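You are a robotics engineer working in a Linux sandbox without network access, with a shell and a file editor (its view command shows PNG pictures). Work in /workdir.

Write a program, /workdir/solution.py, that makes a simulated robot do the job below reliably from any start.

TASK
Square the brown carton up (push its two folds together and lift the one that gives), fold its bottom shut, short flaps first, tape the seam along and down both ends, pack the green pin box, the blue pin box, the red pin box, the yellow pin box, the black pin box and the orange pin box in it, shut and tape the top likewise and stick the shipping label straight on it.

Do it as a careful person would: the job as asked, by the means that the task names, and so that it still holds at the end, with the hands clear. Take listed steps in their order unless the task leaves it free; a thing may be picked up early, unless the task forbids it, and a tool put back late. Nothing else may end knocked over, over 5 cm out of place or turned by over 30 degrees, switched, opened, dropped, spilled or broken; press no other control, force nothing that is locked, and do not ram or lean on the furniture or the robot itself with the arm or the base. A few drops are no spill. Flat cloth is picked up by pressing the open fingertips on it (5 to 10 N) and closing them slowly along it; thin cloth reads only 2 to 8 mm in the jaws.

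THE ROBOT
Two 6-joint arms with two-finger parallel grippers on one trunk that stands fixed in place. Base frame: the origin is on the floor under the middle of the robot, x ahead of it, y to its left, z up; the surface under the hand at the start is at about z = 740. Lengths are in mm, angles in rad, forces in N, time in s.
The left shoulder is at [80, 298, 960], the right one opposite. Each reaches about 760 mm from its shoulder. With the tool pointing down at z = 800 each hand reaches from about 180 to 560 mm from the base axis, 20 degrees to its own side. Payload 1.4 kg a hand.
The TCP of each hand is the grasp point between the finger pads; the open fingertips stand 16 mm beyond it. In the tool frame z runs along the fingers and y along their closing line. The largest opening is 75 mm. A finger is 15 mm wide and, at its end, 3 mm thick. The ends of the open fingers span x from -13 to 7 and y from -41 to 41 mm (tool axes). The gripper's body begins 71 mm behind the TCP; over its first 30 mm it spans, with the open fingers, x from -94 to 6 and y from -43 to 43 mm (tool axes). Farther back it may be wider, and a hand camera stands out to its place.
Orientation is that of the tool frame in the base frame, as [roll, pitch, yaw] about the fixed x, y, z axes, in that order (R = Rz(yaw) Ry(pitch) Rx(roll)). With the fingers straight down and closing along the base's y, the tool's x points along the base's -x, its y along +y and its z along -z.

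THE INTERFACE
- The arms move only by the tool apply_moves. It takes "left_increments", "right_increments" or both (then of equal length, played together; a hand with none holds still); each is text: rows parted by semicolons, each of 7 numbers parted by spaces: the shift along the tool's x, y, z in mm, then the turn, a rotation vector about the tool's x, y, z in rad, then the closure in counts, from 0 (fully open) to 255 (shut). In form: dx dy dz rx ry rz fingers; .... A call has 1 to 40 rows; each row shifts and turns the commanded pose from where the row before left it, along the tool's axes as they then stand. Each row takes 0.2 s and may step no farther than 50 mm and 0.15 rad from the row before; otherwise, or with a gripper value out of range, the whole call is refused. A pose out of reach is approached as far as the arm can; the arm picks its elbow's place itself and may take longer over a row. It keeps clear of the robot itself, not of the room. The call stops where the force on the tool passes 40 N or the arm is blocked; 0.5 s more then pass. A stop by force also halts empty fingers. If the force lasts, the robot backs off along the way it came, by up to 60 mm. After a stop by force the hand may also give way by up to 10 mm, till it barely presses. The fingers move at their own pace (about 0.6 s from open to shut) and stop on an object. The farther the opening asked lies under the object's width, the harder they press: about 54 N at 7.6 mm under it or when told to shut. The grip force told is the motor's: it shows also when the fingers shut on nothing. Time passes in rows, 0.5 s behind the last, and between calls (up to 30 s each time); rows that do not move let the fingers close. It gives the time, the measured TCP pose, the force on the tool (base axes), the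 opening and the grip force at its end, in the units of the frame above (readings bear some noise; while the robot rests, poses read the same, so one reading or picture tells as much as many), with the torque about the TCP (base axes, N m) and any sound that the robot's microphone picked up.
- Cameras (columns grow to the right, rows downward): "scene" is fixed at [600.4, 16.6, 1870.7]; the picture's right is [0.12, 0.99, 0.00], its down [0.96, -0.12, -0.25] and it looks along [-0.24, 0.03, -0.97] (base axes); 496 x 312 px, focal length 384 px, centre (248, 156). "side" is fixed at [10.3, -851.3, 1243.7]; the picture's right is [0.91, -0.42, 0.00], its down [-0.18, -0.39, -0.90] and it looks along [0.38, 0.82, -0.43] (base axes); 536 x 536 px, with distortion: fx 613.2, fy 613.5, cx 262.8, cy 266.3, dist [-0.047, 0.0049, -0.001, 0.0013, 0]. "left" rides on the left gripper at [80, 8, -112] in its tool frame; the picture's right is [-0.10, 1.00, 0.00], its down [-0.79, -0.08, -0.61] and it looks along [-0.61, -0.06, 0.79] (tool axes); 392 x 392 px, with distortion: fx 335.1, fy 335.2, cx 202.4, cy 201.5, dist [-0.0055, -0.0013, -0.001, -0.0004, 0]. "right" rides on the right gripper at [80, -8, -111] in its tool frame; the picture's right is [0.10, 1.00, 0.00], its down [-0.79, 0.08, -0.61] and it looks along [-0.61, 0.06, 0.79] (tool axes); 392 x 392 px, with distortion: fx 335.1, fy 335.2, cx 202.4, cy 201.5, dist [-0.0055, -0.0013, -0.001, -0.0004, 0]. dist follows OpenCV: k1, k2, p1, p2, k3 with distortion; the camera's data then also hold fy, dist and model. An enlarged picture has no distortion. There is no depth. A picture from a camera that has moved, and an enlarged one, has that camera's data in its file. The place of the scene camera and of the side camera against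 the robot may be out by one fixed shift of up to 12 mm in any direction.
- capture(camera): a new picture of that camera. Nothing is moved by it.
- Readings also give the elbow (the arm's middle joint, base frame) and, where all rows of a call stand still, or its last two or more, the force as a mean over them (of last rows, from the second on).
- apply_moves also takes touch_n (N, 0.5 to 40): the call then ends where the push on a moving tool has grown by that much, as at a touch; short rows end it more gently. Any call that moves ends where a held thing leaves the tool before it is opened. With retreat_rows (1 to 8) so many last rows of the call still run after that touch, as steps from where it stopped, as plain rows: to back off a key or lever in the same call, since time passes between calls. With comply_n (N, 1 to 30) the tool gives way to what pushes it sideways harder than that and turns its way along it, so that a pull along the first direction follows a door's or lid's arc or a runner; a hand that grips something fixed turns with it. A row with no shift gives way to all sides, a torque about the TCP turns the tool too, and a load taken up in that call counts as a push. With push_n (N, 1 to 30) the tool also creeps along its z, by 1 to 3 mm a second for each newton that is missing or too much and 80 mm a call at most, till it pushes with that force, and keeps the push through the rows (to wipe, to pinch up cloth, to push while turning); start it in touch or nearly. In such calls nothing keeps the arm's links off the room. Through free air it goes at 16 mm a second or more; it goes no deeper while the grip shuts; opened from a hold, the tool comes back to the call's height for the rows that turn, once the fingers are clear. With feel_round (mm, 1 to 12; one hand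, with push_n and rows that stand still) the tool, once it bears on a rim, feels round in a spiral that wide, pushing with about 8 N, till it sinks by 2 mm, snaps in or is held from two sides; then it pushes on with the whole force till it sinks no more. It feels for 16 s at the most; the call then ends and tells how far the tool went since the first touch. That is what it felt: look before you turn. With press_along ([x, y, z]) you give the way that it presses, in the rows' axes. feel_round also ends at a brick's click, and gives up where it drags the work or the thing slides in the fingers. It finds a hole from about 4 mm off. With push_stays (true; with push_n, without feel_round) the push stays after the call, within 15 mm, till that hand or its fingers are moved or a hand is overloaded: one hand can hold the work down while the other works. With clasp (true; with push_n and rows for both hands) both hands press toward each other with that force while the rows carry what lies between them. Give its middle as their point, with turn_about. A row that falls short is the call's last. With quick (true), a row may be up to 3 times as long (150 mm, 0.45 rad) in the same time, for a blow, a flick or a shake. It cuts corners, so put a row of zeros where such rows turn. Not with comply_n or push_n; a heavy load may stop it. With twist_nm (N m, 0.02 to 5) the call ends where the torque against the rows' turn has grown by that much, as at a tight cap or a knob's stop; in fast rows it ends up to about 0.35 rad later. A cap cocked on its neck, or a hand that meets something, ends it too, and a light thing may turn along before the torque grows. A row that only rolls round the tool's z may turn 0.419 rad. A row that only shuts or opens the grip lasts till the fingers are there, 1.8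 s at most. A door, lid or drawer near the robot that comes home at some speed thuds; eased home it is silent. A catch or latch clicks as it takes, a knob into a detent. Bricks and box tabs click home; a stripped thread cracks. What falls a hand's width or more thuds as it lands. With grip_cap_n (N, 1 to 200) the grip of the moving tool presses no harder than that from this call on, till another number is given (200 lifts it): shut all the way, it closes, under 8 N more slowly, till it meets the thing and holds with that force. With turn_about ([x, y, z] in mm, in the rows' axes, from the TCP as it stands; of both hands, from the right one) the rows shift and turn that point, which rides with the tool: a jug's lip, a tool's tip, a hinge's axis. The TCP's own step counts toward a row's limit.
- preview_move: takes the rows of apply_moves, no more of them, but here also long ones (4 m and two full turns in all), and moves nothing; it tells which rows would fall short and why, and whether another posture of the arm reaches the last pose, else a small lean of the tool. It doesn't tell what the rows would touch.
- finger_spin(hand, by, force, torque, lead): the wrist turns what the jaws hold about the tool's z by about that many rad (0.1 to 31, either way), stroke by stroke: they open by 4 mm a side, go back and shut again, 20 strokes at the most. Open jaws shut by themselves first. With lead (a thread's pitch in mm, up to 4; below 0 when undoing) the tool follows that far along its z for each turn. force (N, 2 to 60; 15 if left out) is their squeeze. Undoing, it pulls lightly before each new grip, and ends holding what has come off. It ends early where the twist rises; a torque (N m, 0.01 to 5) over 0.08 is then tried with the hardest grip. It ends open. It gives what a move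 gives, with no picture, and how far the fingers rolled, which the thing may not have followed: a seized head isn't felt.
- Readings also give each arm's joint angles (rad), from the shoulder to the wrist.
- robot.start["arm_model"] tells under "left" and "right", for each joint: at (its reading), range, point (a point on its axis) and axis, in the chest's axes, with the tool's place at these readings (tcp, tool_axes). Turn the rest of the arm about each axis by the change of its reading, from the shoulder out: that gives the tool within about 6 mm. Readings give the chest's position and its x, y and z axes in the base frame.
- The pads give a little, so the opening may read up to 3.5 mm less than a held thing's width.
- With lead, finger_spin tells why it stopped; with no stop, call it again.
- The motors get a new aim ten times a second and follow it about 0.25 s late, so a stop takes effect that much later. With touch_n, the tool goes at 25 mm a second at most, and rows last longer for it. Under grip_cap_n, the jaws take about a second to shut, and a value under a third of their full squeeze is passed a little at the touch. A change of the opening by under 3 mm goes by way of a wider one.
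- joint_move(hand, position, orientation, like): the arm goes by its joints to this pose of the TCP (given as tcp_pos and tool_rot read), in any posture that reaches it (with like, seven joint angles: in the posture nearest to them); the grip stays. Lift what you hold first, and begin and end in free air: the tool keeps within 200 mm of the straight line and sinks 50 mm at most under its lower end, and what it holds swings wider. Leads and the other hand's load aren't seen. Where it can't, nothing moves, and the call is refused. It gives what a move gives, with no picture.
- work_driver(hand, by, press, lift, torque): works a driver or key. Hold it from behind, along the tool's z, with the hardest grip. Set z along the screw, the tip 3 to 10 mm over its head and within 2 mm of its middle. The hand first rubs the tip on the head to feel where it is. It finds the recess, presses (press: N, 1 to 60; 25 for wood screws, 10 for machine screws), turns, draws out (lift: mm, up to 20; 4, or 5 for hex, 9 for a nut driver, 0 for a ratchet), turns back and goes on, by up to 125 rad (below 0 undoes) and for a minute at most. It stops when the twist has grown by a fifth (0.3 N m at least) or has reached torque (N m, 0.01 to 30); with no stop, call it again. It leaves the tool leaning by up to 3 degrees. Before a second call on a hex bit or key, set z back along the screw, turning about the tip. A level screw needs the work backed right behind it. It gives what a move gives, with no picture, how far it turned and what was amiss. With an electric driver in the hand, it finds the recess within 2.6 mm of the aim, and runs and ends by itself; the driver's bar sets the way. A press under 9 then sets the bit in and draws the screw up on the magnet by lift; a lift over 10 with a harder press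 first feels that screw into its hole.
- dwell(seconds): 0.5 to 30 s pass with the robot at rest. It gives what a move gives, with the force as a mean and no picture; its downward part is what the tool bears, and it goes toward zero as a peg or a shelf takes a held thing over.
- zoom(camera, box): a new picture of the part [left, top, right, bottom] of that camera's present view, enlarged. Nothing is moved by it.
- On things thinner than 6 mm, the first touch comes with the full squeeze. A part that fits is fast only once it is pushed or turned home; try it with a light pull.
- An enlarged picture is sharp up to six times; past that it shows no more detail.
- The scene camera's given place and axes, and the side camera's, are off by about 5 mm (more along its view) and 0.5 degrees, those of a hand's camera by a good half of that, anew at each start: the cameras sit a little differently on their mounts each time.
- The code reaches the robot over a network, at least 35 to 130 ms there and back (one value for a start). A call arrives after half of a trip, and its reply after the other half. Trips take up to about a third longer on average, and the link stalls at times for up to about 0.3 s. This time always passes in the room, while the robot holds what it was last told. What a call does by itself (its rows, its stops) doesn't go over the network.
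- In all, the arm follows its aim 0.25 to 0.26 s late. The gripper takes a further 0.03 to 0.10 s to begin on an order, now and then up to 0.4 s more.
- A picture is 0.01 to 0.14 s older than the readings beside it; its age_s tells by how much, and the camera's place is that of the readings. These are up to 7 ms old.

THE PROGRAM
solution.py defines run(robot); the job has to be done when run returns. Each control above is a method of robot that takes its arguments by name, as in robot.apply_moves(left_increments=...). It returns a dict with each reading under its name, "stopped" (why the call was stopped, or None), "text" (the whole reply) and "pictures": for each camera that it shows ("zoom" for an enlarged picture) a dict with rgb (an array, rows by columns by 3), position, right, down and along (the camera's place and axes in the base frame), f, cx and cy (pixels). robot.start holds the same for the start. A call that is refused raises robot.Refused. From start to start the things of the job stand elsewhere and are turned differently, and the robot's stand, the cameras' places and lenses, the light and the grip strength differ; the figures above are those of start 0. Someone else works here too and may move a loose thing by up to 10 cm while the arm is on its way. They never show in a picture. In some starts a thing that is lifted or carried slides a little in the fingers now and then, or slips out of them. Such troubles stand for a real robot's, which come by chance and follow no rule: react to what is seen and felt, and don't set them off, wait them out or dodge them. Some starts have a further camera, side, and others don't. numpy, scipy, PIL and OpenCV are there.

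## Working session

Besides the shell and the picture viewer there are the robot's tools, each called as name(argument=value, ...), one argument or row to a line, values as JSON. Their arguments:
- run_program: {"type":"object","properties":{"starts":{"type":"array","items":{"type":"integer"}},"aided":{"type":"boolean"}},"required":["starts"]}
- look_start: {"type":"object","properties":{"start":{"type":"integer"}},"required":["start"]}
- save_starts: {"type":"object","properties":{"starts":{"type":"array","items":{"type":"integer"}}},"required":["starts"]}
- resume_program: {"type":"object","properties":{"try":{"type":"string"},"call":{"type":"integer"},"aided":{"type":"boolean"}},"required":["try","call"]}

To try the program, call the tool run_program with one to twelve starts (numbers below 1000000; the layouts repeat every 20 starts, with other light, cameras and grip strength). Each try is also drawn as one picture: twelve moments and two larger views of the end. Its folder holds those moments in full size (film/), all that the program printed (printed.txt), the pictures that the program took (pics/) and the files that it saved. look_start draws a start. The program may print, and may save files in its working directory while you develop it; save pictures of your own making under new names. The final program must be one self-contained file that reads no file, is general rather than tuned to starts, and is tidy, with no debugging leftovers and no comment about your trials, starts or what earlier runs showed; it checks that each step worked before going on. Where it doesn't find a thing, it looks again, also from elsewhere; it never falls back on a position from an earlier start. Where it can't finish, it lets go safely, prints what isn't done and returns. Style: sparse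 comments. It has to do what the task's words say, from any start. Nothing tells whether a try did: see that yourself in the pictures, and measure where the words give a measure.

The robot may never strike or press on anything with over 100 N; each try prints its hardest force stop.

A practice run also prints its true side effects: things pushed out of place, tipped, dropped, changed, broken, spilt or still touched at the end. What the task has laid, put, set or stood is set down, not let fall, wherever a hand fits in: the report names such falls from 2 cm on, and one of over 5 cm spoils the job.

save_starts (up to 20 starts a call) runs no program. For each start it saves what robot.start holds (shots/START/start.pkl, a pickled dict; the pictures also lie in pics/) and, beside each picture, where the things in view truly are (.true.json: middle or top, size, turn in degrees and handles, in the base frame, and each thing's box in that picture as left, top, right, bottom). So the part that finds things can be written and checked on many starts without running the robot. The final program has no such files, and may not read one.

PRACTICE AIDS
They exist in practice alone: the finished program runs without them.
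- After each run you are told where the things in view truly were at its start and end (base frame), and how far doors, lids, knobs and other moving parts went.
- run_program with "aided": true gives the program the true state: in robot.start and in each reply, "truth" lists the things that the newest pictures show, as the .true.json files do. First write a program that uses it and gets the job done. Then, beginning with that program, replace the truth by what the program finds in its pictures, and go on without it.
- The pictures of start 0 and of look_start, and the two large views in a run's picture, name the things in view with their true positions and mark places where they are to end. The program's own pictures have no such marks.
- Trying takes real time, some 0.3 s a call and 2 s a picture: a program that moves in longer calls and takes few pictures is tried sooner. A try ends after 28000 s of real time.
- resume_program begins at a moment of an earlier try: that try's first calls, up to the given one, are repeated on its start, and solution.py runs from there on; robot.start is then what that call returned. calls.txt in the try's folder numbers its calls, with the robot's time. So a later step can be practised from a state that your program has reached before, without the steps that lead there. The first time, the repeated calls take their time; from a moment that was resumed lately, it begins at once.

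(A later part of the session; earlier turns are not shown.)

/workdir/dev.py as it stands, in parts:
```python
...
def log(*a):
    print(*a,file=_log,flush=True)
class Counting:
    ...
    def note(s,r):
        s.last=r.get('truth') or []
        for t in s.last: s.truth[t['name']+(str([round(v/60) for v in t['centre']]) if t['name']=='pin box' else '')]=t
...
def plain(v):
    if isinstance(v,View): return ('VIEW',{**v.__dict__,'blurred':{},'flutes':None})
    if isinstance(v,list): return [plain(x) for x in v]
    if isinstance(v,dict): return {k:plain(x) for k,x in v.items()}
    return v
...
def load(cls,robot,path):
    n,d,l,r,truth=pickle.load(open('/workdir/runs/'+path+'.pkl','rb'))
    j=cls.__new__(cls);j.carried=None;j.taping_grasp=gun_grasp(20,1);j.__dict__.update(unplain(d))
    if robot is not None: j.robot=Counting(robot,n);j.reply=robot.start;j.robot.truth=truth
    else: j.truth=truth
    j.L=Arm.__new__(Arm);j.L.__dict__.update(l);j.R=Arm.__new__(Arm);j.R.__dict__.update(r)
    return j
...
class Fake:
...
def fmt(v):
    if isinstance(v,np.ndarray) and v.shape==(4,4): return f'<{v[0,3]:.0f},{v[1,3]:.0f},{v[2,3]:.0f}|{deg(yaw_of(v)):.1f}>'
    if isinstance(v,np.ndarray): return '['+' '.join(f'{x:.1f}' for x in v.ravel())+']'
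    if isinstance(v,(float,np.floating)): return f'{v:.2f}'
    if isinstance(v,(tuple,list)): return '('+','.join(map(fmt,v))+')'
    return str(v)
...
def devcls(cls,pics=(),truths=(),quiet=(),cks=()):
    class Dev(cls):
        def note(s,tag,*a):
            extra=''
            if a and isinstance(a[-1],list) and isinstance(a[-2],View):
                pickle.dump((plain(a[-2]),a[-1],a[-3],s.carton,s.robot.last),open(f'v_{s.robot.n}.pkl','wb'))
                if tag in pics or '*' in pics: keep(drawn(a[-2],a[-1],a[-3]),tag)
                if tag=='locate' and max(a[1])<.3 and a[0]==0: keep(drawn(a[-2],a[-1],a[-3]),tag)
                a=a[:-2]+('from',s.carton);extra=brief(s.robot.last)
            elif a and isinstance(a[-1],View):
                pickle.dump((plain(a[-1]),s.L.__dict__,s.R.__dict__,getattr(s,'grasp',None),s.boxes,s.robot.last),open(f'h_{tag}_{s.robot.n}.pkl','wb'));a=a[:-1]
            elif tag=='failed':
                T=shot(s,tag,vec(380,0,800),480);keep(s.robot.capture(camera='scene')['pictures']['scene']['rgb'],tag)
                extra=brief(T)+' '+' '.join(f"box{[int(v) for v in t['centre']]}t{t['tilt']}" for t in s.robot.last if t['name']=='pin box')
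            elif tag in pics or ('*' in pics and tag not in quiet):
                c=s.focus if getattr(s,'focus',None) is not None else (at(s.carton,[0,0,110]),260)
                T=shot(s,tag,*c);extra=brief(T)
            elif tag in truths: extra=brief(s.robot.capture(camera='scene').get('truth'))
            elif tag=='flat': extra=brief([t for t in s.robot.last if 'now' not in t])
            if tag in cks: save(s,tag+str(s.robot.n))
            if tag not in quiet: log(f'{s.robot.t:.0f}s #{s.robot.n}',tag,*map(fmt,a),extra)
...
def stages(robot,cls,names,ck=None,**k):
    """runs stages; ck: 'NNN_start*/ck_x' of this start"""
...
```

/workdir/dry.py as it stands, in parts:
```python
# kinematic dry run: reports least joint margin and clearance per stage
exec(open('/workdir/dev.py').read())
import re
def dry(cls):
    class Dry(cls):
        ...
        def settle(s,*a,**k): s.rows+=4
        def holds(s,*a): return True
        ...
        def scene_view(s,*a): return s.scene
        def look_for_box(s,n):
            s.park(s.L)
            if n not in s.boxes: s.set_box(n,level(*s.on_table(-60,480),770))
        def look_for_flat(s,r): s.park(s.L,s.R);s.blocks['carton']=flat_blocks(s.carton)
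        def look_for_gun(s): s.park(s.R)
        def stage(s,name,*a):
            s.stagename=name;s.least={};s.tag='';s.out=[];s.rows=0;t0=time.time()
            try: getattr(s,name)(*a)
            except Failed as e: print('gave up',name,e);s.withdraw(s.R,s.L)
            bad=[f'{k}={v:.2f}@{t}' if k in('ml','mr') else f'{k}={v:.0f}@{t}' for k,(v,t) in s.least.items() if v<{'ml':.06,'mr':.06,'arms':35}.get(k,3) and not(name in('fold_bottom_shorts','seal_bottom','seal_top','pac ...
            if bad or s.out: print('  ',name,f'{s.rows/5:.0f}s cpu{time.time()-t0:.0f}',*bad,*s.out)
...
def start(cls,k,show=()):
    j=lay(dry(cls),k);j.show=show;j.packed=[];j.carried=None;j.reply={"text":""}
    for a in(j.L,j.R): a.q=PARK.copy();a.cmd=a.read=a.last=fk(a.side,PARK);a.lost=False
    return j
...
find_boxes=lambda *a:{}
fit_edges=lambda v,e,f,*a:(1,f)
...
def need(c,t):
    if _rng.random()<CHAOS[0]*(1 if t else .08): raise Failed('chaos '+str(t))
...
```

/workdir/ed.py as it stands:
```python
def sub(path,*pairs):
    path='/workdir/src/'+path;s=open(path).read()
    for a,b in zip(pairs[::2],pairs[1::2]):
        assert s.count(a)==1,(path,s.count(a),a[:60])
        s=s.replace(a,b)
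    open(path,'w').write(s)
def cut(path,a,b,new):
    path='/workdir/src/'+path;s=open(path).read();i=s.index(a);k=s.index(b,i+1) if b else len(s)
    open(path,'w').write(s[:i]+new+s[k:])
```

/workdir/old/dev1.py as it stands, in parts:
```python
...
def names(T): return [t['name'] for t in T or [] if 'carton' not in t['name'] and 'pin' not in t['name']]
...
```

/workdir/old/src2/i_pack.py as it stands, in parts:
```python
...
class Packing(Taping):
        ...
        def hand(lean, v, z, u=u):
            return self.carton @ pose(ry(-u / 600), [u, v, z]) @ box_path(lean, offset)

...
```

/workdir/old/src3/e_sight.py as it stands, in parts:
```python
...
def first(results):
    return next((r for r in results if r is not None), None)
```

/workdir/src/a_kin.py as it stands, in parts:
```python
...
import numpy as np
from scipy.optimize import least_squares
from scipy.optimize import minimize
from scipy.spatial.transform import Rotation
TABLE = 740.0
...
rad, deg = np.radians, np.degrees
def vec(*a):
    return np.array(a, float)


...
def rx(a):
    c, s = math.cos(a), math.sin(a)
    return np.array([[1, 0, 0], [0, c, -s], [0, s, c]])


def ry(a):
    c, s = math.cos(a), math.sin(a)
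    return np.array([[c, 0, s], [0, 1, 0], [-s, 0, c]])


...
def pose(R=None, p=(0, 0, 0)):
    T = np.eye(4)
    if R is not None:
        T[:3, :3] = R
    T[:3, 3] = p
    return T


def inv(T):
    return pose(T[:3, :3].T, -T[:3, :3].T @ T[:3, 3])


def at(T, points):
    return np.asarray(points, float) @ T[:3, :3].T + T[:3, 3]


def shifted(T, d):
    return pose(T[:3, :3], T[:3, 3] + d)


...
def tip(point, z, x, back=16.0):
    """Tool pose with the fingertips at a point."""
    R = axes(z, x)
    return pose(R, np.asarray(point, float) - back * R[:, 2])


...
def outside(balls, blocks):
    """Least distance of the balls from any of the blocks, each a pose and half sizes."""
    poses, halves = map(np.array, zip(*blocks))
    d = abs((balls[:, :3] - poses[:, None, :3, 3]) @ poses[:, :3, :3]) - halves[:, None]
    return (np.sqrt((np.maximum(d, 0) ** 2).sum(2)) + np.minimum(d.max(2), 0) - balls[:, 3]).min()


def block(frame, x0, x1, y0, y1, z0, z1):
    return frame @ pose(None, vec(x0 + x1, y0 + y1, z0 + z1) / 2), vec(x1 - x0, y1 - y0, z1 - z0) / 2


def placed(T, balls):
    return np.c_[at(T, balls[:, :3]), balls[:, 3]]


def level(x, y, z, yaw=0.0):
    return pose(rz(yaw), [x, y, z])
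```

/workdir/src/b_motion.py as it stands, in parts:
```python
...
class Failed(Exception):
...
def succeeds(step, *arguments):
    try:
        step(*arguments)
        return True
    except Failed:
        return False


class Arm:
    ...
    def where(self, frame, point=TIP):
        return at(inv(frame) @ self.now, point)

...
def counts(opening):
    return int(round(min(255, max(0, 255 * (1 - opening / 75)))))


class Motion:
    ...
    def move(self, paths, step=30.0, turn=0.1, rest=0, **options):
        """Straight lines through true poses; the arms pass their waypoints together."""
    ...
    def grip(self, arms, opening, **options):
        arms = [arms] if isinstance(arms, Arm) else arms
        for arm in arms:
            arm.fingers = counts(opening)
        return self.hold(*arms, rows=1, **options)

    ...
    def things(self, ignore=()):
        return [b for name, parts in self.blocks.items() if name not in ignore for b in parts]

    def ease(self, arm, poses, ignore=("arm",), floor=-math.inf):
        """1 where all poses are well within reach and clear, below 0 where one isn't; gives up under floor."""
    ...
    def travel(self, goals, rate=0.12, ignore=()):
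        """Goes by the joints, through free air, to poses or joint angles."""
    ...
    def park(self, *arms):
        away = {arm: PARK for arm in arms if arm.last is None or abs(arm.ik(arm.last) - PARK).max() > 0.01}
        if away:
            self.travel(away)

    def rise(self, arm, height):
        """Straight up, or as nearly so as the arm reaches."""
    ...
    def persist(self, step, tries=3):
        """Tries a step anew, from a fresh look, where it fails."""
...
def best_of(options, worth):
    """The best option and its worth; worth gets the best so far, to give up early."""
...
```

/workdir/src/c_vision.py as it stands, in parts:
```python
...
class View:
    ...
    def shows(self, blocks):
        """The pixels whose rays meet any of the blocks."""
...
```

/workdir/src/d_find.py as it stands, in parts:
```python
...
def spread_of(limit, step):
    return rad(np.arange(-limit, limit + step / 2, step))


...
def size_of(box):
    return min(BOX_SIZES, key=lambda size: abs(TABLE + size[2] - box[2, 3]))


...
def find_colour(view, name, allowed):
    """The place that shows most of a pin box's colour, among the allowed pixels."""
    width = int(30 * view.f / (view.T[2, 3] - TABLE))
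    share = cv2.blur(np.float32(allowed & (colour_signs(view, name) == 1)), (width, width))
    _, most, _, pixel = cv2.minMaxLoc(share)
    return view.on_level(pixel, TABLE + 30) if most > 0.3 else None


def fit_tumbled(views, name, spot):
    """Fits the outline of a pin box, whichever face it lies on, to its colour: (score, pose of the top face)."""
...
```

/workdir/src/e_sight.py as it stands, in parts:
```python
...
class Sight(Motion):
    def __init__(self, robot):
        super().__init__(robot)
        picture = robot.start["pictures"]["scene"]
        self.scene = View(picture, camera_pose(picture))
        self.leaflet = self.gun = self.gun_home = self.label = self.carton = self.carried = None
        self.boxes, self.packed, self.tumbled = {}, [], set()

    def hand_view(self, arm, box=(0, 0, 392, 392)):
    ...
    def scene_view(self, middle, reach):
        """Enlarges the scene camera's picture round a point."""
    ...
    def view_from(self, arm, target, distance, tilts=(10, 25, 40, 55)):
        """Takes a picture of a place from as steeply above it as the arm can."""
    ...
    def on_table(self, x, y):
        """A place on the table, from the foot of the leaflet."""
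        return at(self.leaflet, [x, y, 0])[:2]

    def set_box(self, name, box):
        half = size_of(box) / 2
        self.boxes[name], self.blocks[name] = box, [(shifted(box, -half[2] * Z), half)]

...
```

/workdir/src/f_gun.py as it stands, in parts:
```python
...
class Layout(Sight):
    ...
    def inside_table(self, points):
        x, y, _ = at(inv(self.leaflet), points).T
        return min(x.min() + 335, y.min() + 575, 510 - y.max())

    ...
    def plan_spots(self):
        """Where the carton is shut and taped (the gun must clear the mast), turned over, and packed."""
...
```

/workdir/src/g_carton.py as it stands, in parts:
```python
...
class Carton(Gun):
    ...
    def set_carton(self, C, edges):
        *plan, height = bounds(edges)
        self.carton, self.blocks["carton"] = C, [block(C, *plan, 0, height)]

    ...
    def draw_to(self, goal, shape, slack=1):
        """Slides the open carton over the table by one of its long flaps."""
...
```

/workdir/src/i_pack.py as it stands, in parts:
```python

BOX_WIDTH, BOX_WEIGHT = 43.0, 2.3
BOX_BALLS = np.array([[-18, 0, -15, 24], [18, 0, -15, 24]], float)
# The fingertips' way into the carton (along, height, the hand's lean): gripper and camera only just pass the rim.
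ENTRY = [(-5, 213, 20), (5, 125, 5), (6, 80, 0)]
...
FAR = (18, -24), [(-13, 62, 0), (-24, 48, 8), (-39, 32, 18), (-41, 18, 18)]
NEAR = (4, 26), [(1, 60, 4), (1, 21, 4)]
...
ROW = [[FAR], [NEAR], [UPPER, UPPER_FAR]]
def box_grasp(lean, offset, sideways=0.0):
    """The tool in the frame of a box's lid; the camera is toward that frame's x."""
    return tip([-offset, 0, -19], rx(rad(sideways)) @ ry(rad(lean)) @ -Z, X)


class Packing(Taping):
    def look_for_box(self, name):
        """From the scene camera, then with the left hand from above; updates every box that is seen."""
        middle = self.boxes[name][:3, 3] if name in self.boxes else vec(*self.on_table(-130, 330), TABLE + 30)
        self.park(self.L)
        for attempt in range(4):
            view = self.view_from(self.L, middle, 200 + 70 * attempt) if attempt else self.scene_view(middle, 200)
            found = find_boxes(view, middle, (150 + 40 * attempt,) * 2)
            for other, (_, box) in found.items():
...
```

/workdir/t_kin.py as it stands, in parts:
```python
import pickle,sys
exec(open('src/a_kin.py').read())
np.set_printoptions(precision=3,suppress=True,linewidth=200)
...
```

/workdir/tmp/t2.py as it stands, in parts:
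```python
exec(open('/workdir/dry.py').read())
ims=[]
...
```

```bash
cd /workdir; grep -c least_squares src/*.py | grep -v ":0"; cat > tmp/e.py <<'E'
from ed import *
sub('a_kin.py','from scipy.optimize import least_squares\n','')
sub('e_sight.py','self.boxes, self.packed, self.tumbled = {}, [], set()','self.boxes, self.packed, self.lid_seen, self.crowded = {}, [], True, False')
sub('i_pack.py','''BOX_WIDTH, BOX_WEIGHT = 43.0, 2.3
BOX_BALLS = np.array([[-18, 0, -15, 24], [18, 0, -15, 24]], float)
''','BOX_WEIGHT = 2.3\n')
cut('i_pack.py','class Packing(','','''def carrying_grasps(box):
    return [box_grasp(lean, offset, sideways) for sideways in (0, 12, -12, 22, -22) for offset in (0, 25, -25)
            for lean in (15, 0, 30, 45, -15) if abs(offset) < size_of(box)[0] / 2]


def box_balls(box):
    size = size_of(box)
    return np.array([[*(s * (size == 75) - size[2] / 2 * Z), 24] for s in (-18, 18)])


class Packing(Taping):
    def sees_lid(self, view, place, name):
        """Updates every box whose lid shows in the view."""
        found = find_boxes(view, place, (200, 200))
        for other, (_, box) in found.items():
            if other not in self.packed:
                self.set_box(other, box)
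        self.lid_seen = name in found
        return self.lid_seen

    def lid_shift(self, view, name):
        """The motion that takes a box's known place to where its lid shows, or None."""
        label = self.boxes[name] @ level(0, -6.5, 0)
        score, seen = fit_edges([view], BOX_EDGES, label, 14, spread_of(8, 2), 0.8)
        self.note("boxseen", score, inv(label) @ seen, view)
        return seen @ inv(label) if score > 0.4 else None

    def bare(self, view, name):
        view.free[view.shows(self.things(("table", "wall", name)) + [PLATFORM])] = 0
        return view

    def examine(self, name, spot):
        """Sees from two sides which face a box lies on."""
        steep, slant = (self.view_from(self.L, spot, 300, tilts) for tilts in ((10, 25, 40), (45, 55)))
        self.lid_seen = self.sees_lid(steep, spot, name) and self.lid_shift(slant, name) is not None
        if not self.lid_seen:
            score, box = fit_tumbled([self.bare(view, name) for view in (steep, slant)], name, spot)
            self.note("tumbled", name, score, box, spot, [steep, slant])
            if score < 0.4:
                return False
            self.set_box(name, box)
        return True

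    def look_for_box(self, name, closely=False):
        """Round its last place, then all over the table, and last in the carton."""
        L, table = self.L, [block(self.leaflet, -340, 125, -300, 530, 29, 30)]
        places = [vec(*self.on_table(-130, y), TABLE + 30) for y in (350, 80)]
        places = [self.boxes[name][:3, 3]] * (name in self.boxes) + places if name in self.boxes else places
        for eye, place in itertools.product((None, L), places):
            view = self.look_at(place, 220, eye, 330)
            if self.sees_lid(view, place, name) and (not closely or self.in_carton(name)):
                return
            spot = self.boxes[name][:3, 3] if self.lid_seen else find_colour(self.bare(view, name), name, view.shows(table))
            if spot is not None and self.examine(name, spot):
                return
        for eye in (None, L):
            view = self.look_at(at(self.carton, 60 * Z), 180, eye, 360)
            spot = find_colour(view, name, view.shows([block(self.carton, -76, 76, -106, 106, 178, 179)]))
            if spot is not None:
                return self.set_box(name, level(*spot))
        raise Failed(f"the {name} pin box was not found")

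    def look_at(self, place, reach, eye, distance):
        if eye:
            return self.view_from(eye, place, distance)
        self.park(self.L)
        return self.scene_view(place, reach)

    def in_carton(self, name):
        return outside(np.r_[self.boxes[name][:3, 3], 0][None], self.blocks["carton"]) < 5

    def pick_ease(self, name, box, H, floor=-math.inf):
        T = box @ H
        return self.ease(self.L, [T, shifted(T, 50 * Z)], ("arm", "table", name), floor)

    def pick_for(self, name, grasps):
        """The best of these grasps, with the box's frame turned to suit it, and its ease."""
        box = self.boxes[name]
        self.L.fingers = counts(size_of(box)[1] + 14)
        return best_of(itertools.product((box, box @ level(0, 0, 0, math.pi)), grasps),
                       lambda o, floor: self.pick_ease(name, *o, floor))

    def take_box(self, name, box, H):
        L, size = self.L, size_of(box)
        L.fingers = counts(size[1] + (16 if self.lid_seen else 22))
        self.travel({L: shifted(box @ H, 45 * Z)})
        self.settle(L)
        if self.lid_seen:
            shift = self.lid_shift(self.hand_view(L), name)
            need(shift is not None, f"the {name} pin box is not where it was")
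            box = shift @ box
        T = box @ H
        need(not self.move({L: [shifted(T, 28 * Z), T]}, step=15, touch_n=15), f"the hand met something over the {name} pin box")
        self.settle(L, tries=1)
        self.grip(L, 0)
        need(self.holds(L, size[1] + 2, 6.5), f"the {name} pin box was missed")
        self.blocks.pop(name, None)
        self.carried = name, box, H
        L.held, L.loads["weight"] = placed(inv(H), box_balls(box)), (BOX_WEIGHT * Z, at(inv(H), -size[2] / 2 * Z))
        self.move({L: shifted(T, 50 * Z)}, step=20)
        self.note("gripped", name, L.gap)
        need(self.holds(L, size[1] - 1), f"the {name} pin box slipped from the fingers")

    def let_go_box(self, play):
        L = self.L
        L.loads, L.held, self.carried = {}, None, None
        self.move({L: L.aim}, rest=1)
        self.grip(L, L.gap + play)

    def withdraw(self, *arms):
        """A box that is still in the hand goes back where it was; one that fell is sought under the hand."""
        L = self.L
        if L in arms and self.carried:
            name, box, H = self.carried
            if self.holds(L, size_of(box)[1] - 1):
                self.rise(L, max(20, TABLE + 225 - L.now[2, 3]))
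                succeeds(self.set_down, box @ H)
                self.set_box(name, box)
            else:
                self.boxes[name] = level(*L.now[:2, 3], TABLE + 30)
        self.carried = None
        super().withdraw(*arms)

    def set_down(self, T):
        L = self.L
        self.travel({L: shifted(T, 50 * Z)})
        self.move({L: shifted(T, 12 * Z)}, step=15)
        self.settle(L, tries=2)
        self.move({L: T}, step=5)
        self.let_go_box(15)
        self.move({L: shifted(T, 50 * Z)})

    def restage(self, name, grasps, then, turn=np.eye(4)):
        """Takes a box with one of the grasps to a free place that suits the grasp then; turn: the face to come on top."""
        (box, H), ease = self.pick_for(name, grasps)
        height = -2 * at(inv(turn), -size_of(box)[2] / 2 * Z)[2]
        others = self.things(("table", name)) + [block(self.packing_spot, -130, 130, -160, 160, 0, 200)]

        def worth(place, floor):
            value = min(1.0, (outside(placed(place, box_balls(place)), others) - 10) / 25,
                        self.inside_table(place[None, :3, 3]) / 50)
            for G in (inv(turn) @ H, then):
                if value > floor:
                    value = min(value, self.pick_ease(name, place, G, floor))
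            return value

        spots = [self.on_table(x, y) for y in range(480, 200, -35) for x in range(-290, 60, 35)]
        place, room = best_of([level(x, y, TABLE + height, math.atan2(300 - y, 60 - x) + rad(yaw))
                               for yaw in (0, 40, -40, 80, -80) for x, y in spots], worth)
        self.note("clasp", "restage", name, ease, room, place)
        self.take_box(name, box, H)
        self.set_down(place @ inv(turn) @ H)
        self.set_box(name, place)

    def clear_work_spot(self):
        zones = [block(self.packing_spot, -83, 83, -113, 113, 0, 200), block(self.middle_spot, -90, 90, -140, 140, 0, 200)]

        def step(name, attempt):
            self.look_for_box(name, attempt > 0)
            if outside(placed(self.boxes[name], box_balls(self.boxes[name])), zones) < 25:
                self.restage(name, carrying_grasps(self.boxes[name]), box_grasp(*NEAR[0]))

        for name, box in list(self.boxes.items()):
            if outside(placed(box, box_balls(box)), zones) < 25:
                self.persist(lambda attempt: step(name, attempt), 4)

    def ready_box(self, name, grasps, closely):
        """Sees to it that a box lies flat where one of the grasps can take it, unless it is in the carton."""
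        moved = False
        for _ in range(7):
            self.look_for_box(name, closely)
            box = self.boxes[name]
            length, _, height = size_of(box)
            if self.in_carton(name) or height == 30 and (moved or self.pick_for(name, grasps)[1] > 0.15):
                return
            if outside(placed(box, box_balls(box)), self.blocks["carton"]) < 70 and self.pick_for(
                    name, carrying_grasps(box))[1] < 0.05:
                self.draw_to(self.work_spot, UPRIGHT_OPEN)
            quarter = pose(ry(-math.pi / 2), [-length / 2, 0, -height / 2])
            turning = [quarter @ box_grasp(lean, -8) for lean in (45, 38)]
            if height > 30 and self.pick_for(name, turning)[1] > 0.1:
                self.restage(name, turning, grasps[0], quarter)
            else:
                self.restage(name, carrying_grasps(box), grasps[0] if height == 30 else turning[0])
            moved, closely = height == 30, not self.lid_seen
        raise Failed(f"the {name} pin box could not be laid flat")

    def put_in(self, across, stations, tolerance):
        L = self.L
        way = [self.carton @ tip([across * np.interp(z, [80, 213], [1, 0.5]), v, z],
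                                 ry(-across / 600) @ rx(-rad(lean)) @ -Z, Y) for v, z, lean in ENTRY + stations]
        self.travel({L: way[0]})
        self.settle(L)
        try:
            self.move({L: way[1:3]}, step=20)
            self.settle(L, tolerance=2.5, tries=1)
            self.move({L: way[3:]}, step=6, turn=0.05, touch_n=15)
            off = abs(at(inv(self.carton) @ way[-1], TIP) - L.where(self.carton))
            self.note("put", at(inv(self.carton) @ way[-1], TIP) - L.where(self.carton), L.force)
            need((off < tolerance).all(), "the pin box does not go into its place")
            if off[2] > 11:
                L.last = None
            self.let_go_box(7.5)
        finally:
            above = [T for T in way if T[2, 3] > L.now[2, 3] + 4]
            succeeds(self.move, {L: above[::-1] or way[:1]}, 20)

    def pack_box(self, name, rows, attempt):
        """rows: the places that are still free in each row of the carton, the next one first."""
        lower = max(map(len, rows.values())) > 1
        ready = [across for across, row in rows.items() if row and (len(row) > 1) == lower]
        options = [(across, *way) for across in ([ready[attempt % len(ready)]] if attempt else ready) for way in rows[across][0]]
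        grasps = [box_grasp(*o[1]) for o in options]
        self.ready_box(name, grasps, attempt > 0)
        if self.in_carton(name):
            across = min(ready, key=lambda x: abs(x - at(inv(self.carton), self.boxes[name][:3, 3])[0]))
            self.blocks.pop(name)
            self.crowded = True
        else:
            self.draw_to(self.packing_spot, UPRIGHT_OPEN, 3)
            (box, H), _ = self.pick_for(name, grasps)
            across, _, stations = next(o for o, G in zip(options, grasps) if G is H)
            self.take_box(name, box, H)
            tolerance = vec(18, 28, 74 - stations[-1][1]) if self.crowded or attempt > 3 else vec(11, 11 if lower else 24, 11)
            self.put_in(across, stations, tolerance + attempt)
        del rows[across][0]
        self.packed.append(name)

    def pack(self):
        self.draw_to(self.packing_spot, UPRIGHT_OPEN)
        rows = {across: list(ROW) for across in (30, -30)}
        for name in COLOURS:
            self.persist(lambda attempt: self.pack_box(name, rows, attempt), 7)
''')
sub('i_pack.py','places = [self.boxes[name][:3, 3]] * (name in self.boxes) + places if name in self.boxes else places','if name in self.boxes:\n            places.insert(0, self.boxes[name][:3, 3])')
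E
python3 tmp/e.py; grep -n least_squares src/*.py
python3 - <<'E'
s=open('/workdir/dry.py').read()
s=s.replace("def look_for_box(s,n):","def look_for_box(s,n,c=0):").replace("j.packed=[];","j.packed=[];j.lid_seen=True;j.crowded=False;")
s=s.replace("def look_for_gun(s)","def lid_shift(s,*a): return np.eye(4)\n        def look_for_gun(s)")
open('/workdir/dry.py','w').write(s)
s=open('/workdir/dev.py').read()
s=s.replace("j.carried=None;j.taping","j.carried=None;j.lid_seen=True;j.crowded=False;j.taping")
s=s.replace("""            if a and isinstance(a[-1],list) and isinstance(a[-2],View):""","""            if tag=='tumbled':
                pickle.dump((plain(a[-1]),a[0],a[3],s.robot.last),open(f't_{s.robot.n}.pkl','wb'));a=a[:-1]
                extra=' '.join(f"box{[int(v) for v in t['centre']]}t{t['tilt']}y{t['yaw']:.0f}" for t in s.robot.last if t['name']=='pin box' and np.linalg.norm(np.subtract(t['centre'][:2],a[3][:2]))<60)
            elif a and isinstance(a[-1],list) and isinstance(a[-2],View):""")
open('/workdir/dev.py','w').write(s)
E
cat > t_tum.py <<'E'
# dry run of the quarter turns
exec(open('dry.py').read())
rng=np.random.default_rng(int(sys.argv[1]))
for k in map(int,sys.argv[2:]):
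    j=start(Labelling,k,('clasp',));j.plan_spots();j.set_carton(j.packing_spot,UPRIGHT_OPEN);j.lid_seen=False
    for h in (75,44):
        while True:
            b=level(rng.uniform(230,450),rng.uniform(80,400),TABLE+h,rng.uniform(-3,3))
            if outside(placed(b,box_balls(b)),j.things(('table','green')))>5: break
        j.set_box('green',b);print(k,fmt(b))
        def lfb(n,c=0):
            B=j.boxes[n]
            if abs(B[2,3]-TABLE-75)<1 and getattr(j,'was',0)==44: j.set_box(n,B@level(0,0,0,math.pi/2))
            j.was=round(B[2,3]-TABLE);j.park(j.L)
        j.was=0;j.look_for_box=lfb
        j.stage('ready_box','green',[box_grasp(*FAR[0])],True);j.set_carton(j.packing_spot,UPRIGHT_OPEN)
E
python3 t_tum.py 0 0 4 9 17 2>&1 | sed 's/array(\[\[[^]]*\],*\s*\[[^]]*\],*\s*\[[^]]*\],*\s*\[[^]]*\]\])//g' | tr -d '\n' | sed 's/\([0-9]\+ <\)/\n\1/g; s/array([^)]*)//g' | cut -c1-420
```

```text
src/a_kin.py:1

0 <370,166,815|-157.8>   ready_box 43s cpu1 clasp('restage','green',1.0,(0.9),) clasp('restage','green',1.0,1.0,)
0 <234,340,784|141.9>   ready_box 89s cpu2 clasp('restage','green',1.0,(0.60),) clasp('restage','green',(0.60),1.0,) clasp('restage','green',1.0,(0.9),) clasp('restage','green',1.0,1.0,)
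4 <363,313,815|15.0>   ready_box 41s cpu1 clasp('restage','green',1.0,1.0,) clasp('restage','green',1.0,1.0,)
4 <436,341,784|-170.9>   ready_box 64s cpu1 clasp('restage','green',1.0,(0.98),) clasp('restage','green',(0.98),1.0,) clasp('restage','green',1.0,1.0,)
9 <419,91,815|78.9>   ready_box 54s cpu2 clasp('restage','green',(0.90),1.0,) clasp('restage','green',1.0,1.0,)
9 <296,215,784|-162.2>   ready_box 71s cpu2 clasp('restage','green',1.0,1.0,) clasp('restage','green',1.0,1.0,) clasp('restage','green',1.0,1.0,)
17 <257,295,815|50.6>   ready_box 25s cpu0 clasp('restage','green',(0.86),(0.99),)
17 <389,248,784|-65.2>   ready_box 50s cpu1 clasp('restage','green',1.0,1.0,) clasp('restage','green',1.0,(0.99),)
```

```bash
cd /workdir
cat > solution.py <<'E'
exec(open('/workdir/dev.py').read())
def prep(j): j.plan_spots()
def tipping(j):
    global BOX_SIZES
    k=int(os.getcwd().split('start')[1]);names=list(COLOURS);names=[names[(k+2*i+(k//6)*i)%6] for i in range(3)];j.names=list(dict.fromkeys(names))
    for i,n in enumerate(j.names):
        def one(a):
            global BOX_SIZES
            j.look_for_box(n,a>0)
            if size_of(j.boxes[n])[2]==30:
                if j.pick_for(n,[box_grasp(45,-8)])[1]<.1: j.restage(n,carrying_grasps(j.boxes[n]),box_grasp(45,-8));j.look_for_box(n)
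                j.restage(n,[box_grasp(45,-8)],box_grasp(0,0),pose(ry(math.pi/2),[37.5,0,-15]))
        j.persist(one)
        if i==0:
            old=BOX_SIZES;BOX_SIZES=old[0],old[1],vec(44,30,75);j.lid_seen=False
            try:
                j.set_box(n,j.boxes[n]@level(0,0,0,math.pi/2));q=pose(ry(-math.pi/2),[-22,0,-37.5]);G=q@box_grasp(45,-8)
                if j.pick_for(n,[G])[1]<.1: j.restage(n,[box_grasp(l,0) for l in (0,15,-15)],G)
                j.restage(n,[G],box_grasp(0,0),q)
            except Failed as e: log('side failed',e);j.withdraw(j.L)
            BOX_SIZES=old
        j.park(j.L);j.note('failed','(tipped) '+n)
        j.boxes[n]=level(*j.on_table(-100,300),770);j.blocks.pop(n,0)
        j.persist(lambda a:j.ready_box(n,[box_grasp(*FAR[0]),box_grasp(*NEAR[0])],True));j.note('failed','(flat) '+n)
def run(robot):
    stages(robot,Labelling,['calibrate',prep,tipping],quiet=('way',))
E
```

```text
(no output)
```

run_program(
  starts=[0,1,3,8],
  aided=true,
)

```text
start 0: the program ran to its end; ended at 410 s after 261 calls; force stops 0; side effects: none; picture: runs/060_start0/film.png
truly, at the start (base frame, mm): brown carton middle [435.0, 86.0, 742.0], turned -84.0 degrees; pin box middle [315.0, 317.0, 755.0], turned -93.0 degrees; brown carton inside top [393.0, 82.0, 823.0], turned -84.0 degrees; pin box middle [355.0, 459.0, 755.0], turned -163.0 degrees; pin box middle [396.0, 262.0, 755.0], turned -49.0 degrees; pin box middle [507.0, 438.0, 755.0], turned -114.0 degrees; pin box middle [525.0, 305.0, 755.0], turned -119.0 degrees; pin box middle [601.0, 437.0, 755.0], turned -71.0 degrees; shipping label middle [326.0, -472.0, 815.0], turned -85.0 degrees; brown carton front bottom flap middle [347.0, 78.0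, 742.0], turned to 0.0 degrees (shut 90.0, open 0.0); brown carton left bottom flap middle [347.0, 108.0, 748.0], turned to 0.0 degrees (shut 90.0, open 0.0); brown carton back bottom flap middle [362.0, -81.0, 751.0], turned to 0.0 degrees (shut 90.0, open 0.0); brown carton right bottom flap middle [369.0, -111.0, 745.0], turned to -0.0 degrees (shut 90.0, open 0.0); brown carton left wall middle [432.0, 116.0, 748.0], turned to 2.0 degrees (shut 90.0, open 0.0); brown carton back wall middle [451.0, -73.0, 751.0], turned to 178.0 degrees (shut 90.0, open 0.0); brown carton right wall middle [454.0, -103.0, 745.0], turned to 2.0 degrees (shut 90.0, open 0.0)
truly, at the end (base frame, mm): brown carton middle [435.0, 86.0, 742.0], turned -84.0 degrees; pin box middle [393.0, 372.0, 755.0], turned -168.0 degrees; brown carton inside top [393.0, 82.0, 823.0], turned -84.0 degrees; pin box middle [359.0, 460.0, 755.0], turned -163.0 degrees; pin box middle [359.0, 265.0, 755.0], turned 32.0 degrees; pin box middle [507.0, 438.0, 755.0], turned -114.0 degrees; pin box middle [287.0, 417.0, 777.0], turned 91.0 degrees; pin box middle [601.0, 437.0, 755.0], turned -71.0 degrees; shipping label middle [326.0, -472.0, 815.0], turned -85.0 degrees; brown carton left bottom flap middle [347.0, 108.0, 748.0], turned to 0.0 degrees (shut 90.0, open 0.0); brown carton front bottom flap middle [347.0, 78.0, 742.0], turned to 0.0 degrees (shut 90.0, open 0.0); brown carton left wall middle [432.0, 116.0, 748.0], turned to 2.0 degrees (shut 90.0, open 0.0); label feeder middle [352.0, -469.0, 777.0], turned -85.0 degrees; brown carton left top flap middle [516.0, 125.0, 748.0], turned to 0.0 degrees (shut 90.0, open 0.0); brown carton front top flap middle [523.0, 95.0, 742.0], turned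 to 0.0 degrees (shut 90.0, open 0.0)
truly, parts that move: brown carton front bottom flap turns from 90 (shut) to 0 (open) degrees: 0 at the start, 0 to 0 on the way, 0 at the end; brown carton left bottom flap turns from 90 (shut) to 0 (open) degrees: 0 at the start, 0 to 0 on the way, 0 at the end; brown carton back bottom flap turns from 90 (shut) to 0 (open) degrees: 0 at the start, 0 to 0 on the way, 0 at the end; brown carton right bottom flap turns from 90 (shut) to 0 (open) degrees: -0 at the start, -0 to -0 on the way, -0 at the end; brown carton left wall turns from 90 (shut) to 0 (open) degrees: 2 at the start, 2 to 2 on the way, 2 at the end; brown carton back wall turns from 90 (shut) to 0 (open) degrees: 178 at the start, 178 to 178 on the way, 178 at the end; brown carton right wall turns from 90 (shut) to 0 (open) degrees: 2 at the start, 2 to 2 on the way, 2 at the end; brown carton left top flap turns from 90 (shut) to 0 (open) degrees: 0 at the start, 0 to 0 on the way, 0 at the end

start 1: the program ran to its end; ended at 358 s after 197 calls; force stops 0; side effects: none; picture: runs/060_start1/film.png
truly, at the start (base frame, mm): brown carton middle [378.0, 80.0, 742.0], turned -90.0 degrees; pin box middle [650.0, 338.0, 755.0], turned -124.0 degrees; brown carton inside top [336.0, 80.0, 823.0], turned -90.0 degrees; pin box middle [545.0, 404.0, 755.0], turned 3.0 degrees; pin box middle [390.0, 318.0, 755.0], turned 109.0 degrees; pin box middle [310.0, 333.0, 755.0], turned -103.0 degrees; pin box middle [513.0, 264.0, 755.0], turned -161.0 degrees; pin box middle [433.0, 435.0, 755.0], turned -45.0 degrees; shipping label middle [405.0, -471.0, 815.0], turned -82.0 degrees; brown carton back bottom flap middle [289.0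, -80.0, 751.0], turned to 0.0 degrees (shut 90.0, open 0.0); brown carton right bottom flap middle [293.0, -110.0, 745.0], turned to -0.0 degrees (shut 90.0, open 0.0); brown carton front bottom flap middle [289.0, 80.0, 742.0], turned to 0.0 degrees (shut 90.0, open 0.0); brown carton back wall middle [378.0, -80.0, 751.0], turned to 178.0 degrees (shut 90.0, open 0.0); brown carton left bottom flap middle [293.0, 110.0, 748.0], turned to 0.0 degrees (shut 90.0, open 0.0); brown carton right wall middle [378.0, -111.0, 745.0], turned to 2.0 degrees (shut 90.0, open 0.0); brown carton left wall middle [378.0, 110.0, 748.0], turned to 2.0 degrees (shut 90.0, open 0.0)
truly, at the end (base frame, mm): brown carton middle [378.0, 80.0, 742.0], turned -90.0 degrees; pin box middle [650.0, 338.0, 755.0], turned -124.0 degrees; brown carton inside top [336.0, 80.0, 823.0], turned -90.0 degrees; pin box middle [499.0, 370.0, 762.0], turned 51.0 degrees; pin box middle [390.0, 318.0, 755.0], turned 109.0 degrees; pin box middle [310.0, 333.0, 755.0], turned -103.0 degrees; pin box middle [513.0, 264.0, 755.0], turned -161.0 degrees; pin box middle [433.0, 435.0, 755.0], turned -45.0 degrees; shipping label middle [405.0, -471.0, 815.0], turned -82.0 degrees; brown carton left wall middle [378.0, 110.0, 748.0], turned to 2.0 degrees (shut 90.0, open 0.0); brown carton left bottom flap middle [293.0, 110.0, 748.0], turned to 0.0 degrees (shut 90.0, open 0.0); brown carton front bottom flap middle [289.0, 80.0, 742.0], turned to 0.0 degrees (shut 90.0, open 0.0); brown carton left top flap middle [463.0, 110.0, 748.0], turned to 0.0 degrees (shut 90.0, open 0.0); brown carton front top flap middle [467.0, 80.0, 742.0], turned to 0.0 degrees (shut 90.0, open 0.0); brown carton back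 wall middle [378.0, -80.0, 751.0], turned to 178.0 degrees (shut 90.0, open 0.0); brown carton back bottom flap middle [289.0, -80.0, 751.0], turned to 0.0 degrees (shut 90.0, open 0.0)
truly, parts that move: brown carton back bottom flap turns from 90 (shut) to 0 (open) degrees: 0 at the start, 0 to 0 on the way, 0 at the end; brown carton right bottom flap turns from 90 (shut) to 0 (open) degrees: -0 at the start, -0 to -0 on the way, -0 at the end; brown carton front bottom flap turns from 90 (shut) to 0 (open) degrees: 0 at the start, 0 to 0 on the way, 0 at the end; brown carton back wall turns from 90 (shut) to 0 (open) degrees: 178 at the start, 178 to 178 on the way, 178 at the end; brown carton left bottom flap turns from 90 (shut) to 0 (open) degrees: 0 at the start, 0 to 0 on the way, 0 at the end; brown carton right wall turns from 90 (shut) to 0 (open) degrees: 2 at the start, 2 to 2 on the way, 2 at the end; brown carton left wall turns from 90 (shut) to 0 (open) degrees: 2 at the start, 2 to 2 on the way, 2 at the end; brown carton left top flap turns from 90 (shut) to 0 (open) degrees: 0 at the start, 0 to 0 on the way, 0 at the end

start 3: the program ran to its end; ended at 375 s after 209 calls; force stops 0; side effects: none; picture: runs/060_start3/film.png
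truly, at the start (base frame, mm): brown carton middle [375.0, 85.0, 742.0], turned -90.0 degrees; pin box middle [326.0, 305.0, 755.0], turned 16.0 degrees; brown carton inside top [333.0, 85.0, 823.0], turned -90.0 degrees; pin box middle [276.0, 470.0, 755.0], turned 135.0 degrees; pin box middle [512.0, 443.0, 755.0], turned -129.0 degrees; pin box middle [420.0, 339.0, 755.0], turned -84.0 degrees; pin box middle [534.0, 323.0, 755.0], turned 176.0 degrees; pin box middle [473.0, 244.0, 755.0], turned 148.0 degrees; shipping label middle [375.0, -445.0, 815.0], turned -90.0 degrees; brown carton back bottom flap middle [286.0, -75.0, 751.0], turned to 0.0 degrees (shut 90.0, open 0.0); brown carton front bottom flap middle [286.0, 85.0, 742.0], turned to 0.0 degrees (shut 90.0, open 0.0); brown carton left bottom flap middle [290.0, 115.0, 748.0], turned to 0.0 degrees (shut 90.0, open 0.0); brown carton back wall middle [375.0, -75.0, 751.0], turned to 178.0 degrees (shut 90.0, open 0.0); brown carton left wall middle [375.0, 115.0, 748.0], turned to 2.0 degrees (shut 90.0, open 0.0); brown carton back top flap middle [464.0, -75.0, 751.0], turned to 0.0 degrees (shut 90.0, open 0.0); brown carton front top flap middle [464.0, 85.0, 742.0], turned to 0.0 degrees (shut 90.0, open 0.0)
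truly, at the end (base frame, mm): brown carton middle [375.0, 85.0, 742.0], turned -90.0 degrees; pin box middle [326.0, 305.0, 755.0], turned 16.0 degrees; brown carton inside top [333.0, 85.0, 823.0], turned -90.0 degrees; pin box middle [276.0, 470.0, 755.0], turned 135.0 degrees; pin box middle [512.0, 443.0, 755.0], turned -129.0 degrees; pin box middle [397.0, 398.0, 762.0], turned -84.0 degrees; pin box middle [534.0, 323.0, 755.0], turned 176.0 degrees; pin box middle [473.0, 244.0, 755.0], turned 148.0 degrees; shipping label middle [375.0, -445.0, 815.0], turned -90.0 degrees; brown carton left bottom flap middle [290.0, 115.0, 748.0], turned to 0.0 degrees (shut 90.0, open 0.0); brown carton left wall middle [375.0, 115.0, 748.0], turned to 2.0 degrees (shut 90.0, open 0.0); brown carton front bottom flap middle [286.0, 85.0, 742.0], turned to 0.0 degrees (shut 90.0, open 0.0); brown carton left top flap middle [460.0, 115.0, 748.0], turned to 0.0 degrees (shut 90.0, open 0.0); brown carton front top flap middle [464.0, 85.0, 742.0], turned to 0.0 degrees (shut 90.0, open 0.0); brown carton back wall middle [375.0, -75.0, 751.0], turned to 178.0 degrees (shut 90.0, open 0.0); brown carton back bottom flap middle [286.0, -75.0, 751.0], turned to 0.0 degrees (shut 90.0, open 0.0)
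truly, parts that move: brown carton back bottom flap turns from 90 (shut) to 0 (open) degrees: 0 at the start, 0 to 0 on the way, 0 at the end; brown carton front bottom flap turns from 90 (shut) to 0 (open) degrees: 0 at the start, 0 to 0 on the way, 0 at the end; brown carton left bottom flap turns from 90 (shut) to 0 (open) degrees: 0 at the start, 0 to 0 on the way, 0 at the end; brown carton back wall turns from 90 (shut) to 0 (open) degrees: 178 at the start, 178 to 178 on the way, 178 at the end; brown carton left wall turns from 90 (shut) to 0 (open) degrees: 2 at the start, 2 to 2 on the way, 2 at the end; brown carton back top flap turns from 90 (shut) to 0 (open) degrees: 0 at the start, 0 to 0 on the way, 0 at the end; brown carton front top flap turns from 90 (shut) to 0 (open) degrees: 0 at the start, 0 to 0 on the way, 0 at the end; brown carton left top flap turns from 90 (shut) to 0 (open) degrees: 0 at the start, 0 to 0 on the way, 0 at the end

start 8: the program ran to its end; ended at 434 s after 236 calls; force stops 0; side effects: none; picture: runs/060_start8/film.png
truly, at the start (base frame, mm): brown carton middle [432.0, 64.0, 742.0], turned -84.0 degrees; pin box middle [439.0, 248.0, 755.0], turned -112.0 degrees; brown carton inside top [390.0, 60.0, 823.0], turned -84.0 degrees; pin box middle [300.0, 286.0, 755.0], turned 104.0 degrees; pin box middle [569.0, 325.0, 755.0], turned -63.0 degrees; pin box middle [329.0, 424.0, 755.0], turned 13.0 degrees; pin box middle [523.0, 459.0, 755.0], turned 85.0 degrees; pin box middle [602.0, 427.0, 755.0], turned -174.0 degrees; shipping label middle [448.0, -455.0, 815.0], turned -126.0 degrees; brown carton back bottom flap middle [359.0, -104.0, 751.0], turned to 0.0 degrees (shut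 90.0, open 0.0); brown carton front bottom flap middle [343.0, 55.0, 742.0], turned to 0.0 degrees (shut 90.0, open 0.0); brown carton left bottom flap middle [344.0, 85.0, 748.0], turned to 0.0 degrees (shut 90.0, open 0.0); brown carton back wall middle [448.0, -95.0, 751.0], turned to 178.0 degrees (shut 90.0, open 0.0); brown carton left wall middle [429.0, 94.0, 748.0], turned to 2.0 degrees (shut 90.0, open 0.0); brown carton back top flap middle [536.0, -86.0, 751.0], turned to 0.0 degrees (shut 90.0, open 0.0); brown carton front top flap middle [520.0, 73.0, 742.0], turned to 0.0 degrees (shut 90.0, open 0.0)
truly, at the end (base frame, mm): brown carton middle [432.0, 64.0, 742.0], turned -84.0 degrees; pin box middle [439.0, 248.0, 755.0], turned -112.0 degrees; brown carton inside top [390.0, 60.0, 823.0], turned -84.0 degrees; pin box middle [300.0, 286.0, 755.0], turned 104.0 degrees; pin box middle [396.0, 353.0, 762.0], turned 90.0 degrees; pin box middle [329.0, 424.0, 755.0], turned 13.0 degrees; pin box middle [523.0, 459.0, 755.0], turned 85.0 degrees; pin box middle [602.0, 427.0, 755.0], turned -174.0 degrees; shipping label middle [448.0, -455.0, 815.0], turned -126.0 degrees; brown carton left bottom flap middle [344.0, 85.0, 748.0], turned to 0.0 degrees (shut 90.0, open 0.0); brown carton left wall middle [429.0, 94.0, 748.0], turned to 2.0 degrees (shut 90.0, open 0.0); brown carton front bottom flap middle [343.0, 55.0, 742.0], turned to 0.0 degrees (shut 90.0, open 0.0); brown carton left top flap middle [513.0, 102.0, 748.0], turned to 0.0 degrees (shut 90.0, open 0.0); brown carton front top flap middle [520.0, 73.0, 742.0], turned to 0.0 degrees (shut 90.0, open 0.0); carton leaflet middle [670.0, 21.0, 885.0], turned -88.0 degrees; brown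 carton back wall middle [448.0, -95.0, 751.0], turned to 178.0 degrees (shut 90.0, open 0.0)
truly, parts that move: brown carton back bottom flap turns from 90 (shut) to 0 (open) degrees: 0 at the start, 0 to 0 on the way, 0 at the end; brown carton front bottom flap turns from 90 (shut) to 0 (open) degrees: 0 at the start, 0 to 0 on the way, 0 at the end; brown carton left bottom flap turns from 90 (shut) to 0 (open) degrees: 0 at the start, 0 to 0 on the way, 0 at the end; brown carton back wall turns from 90 (shut) to 0 (open) degrees: 178 at the start, 178 to 178 on the way, 178 at the end; brown carton left wall turns from 90 (shut) to 0 (open) degrees: 2 at the start, 2 to 2 on the way, 2 at the end; brown carton back top flap turns from 90 (shut) to 0 (open) degrees: 0 at the start, 0 to 0 on the way, 0 at the end; brown carton front top flap turns from 90 (shut) to 0 (open) degrees: 0 at the start, 0 to 0 on the way, 0 at the end; brown carton left top flap turns from 90 (shut) to 0 (open) degrees: 0 at the start, 0 to 0 on the way, 0 at the end
```

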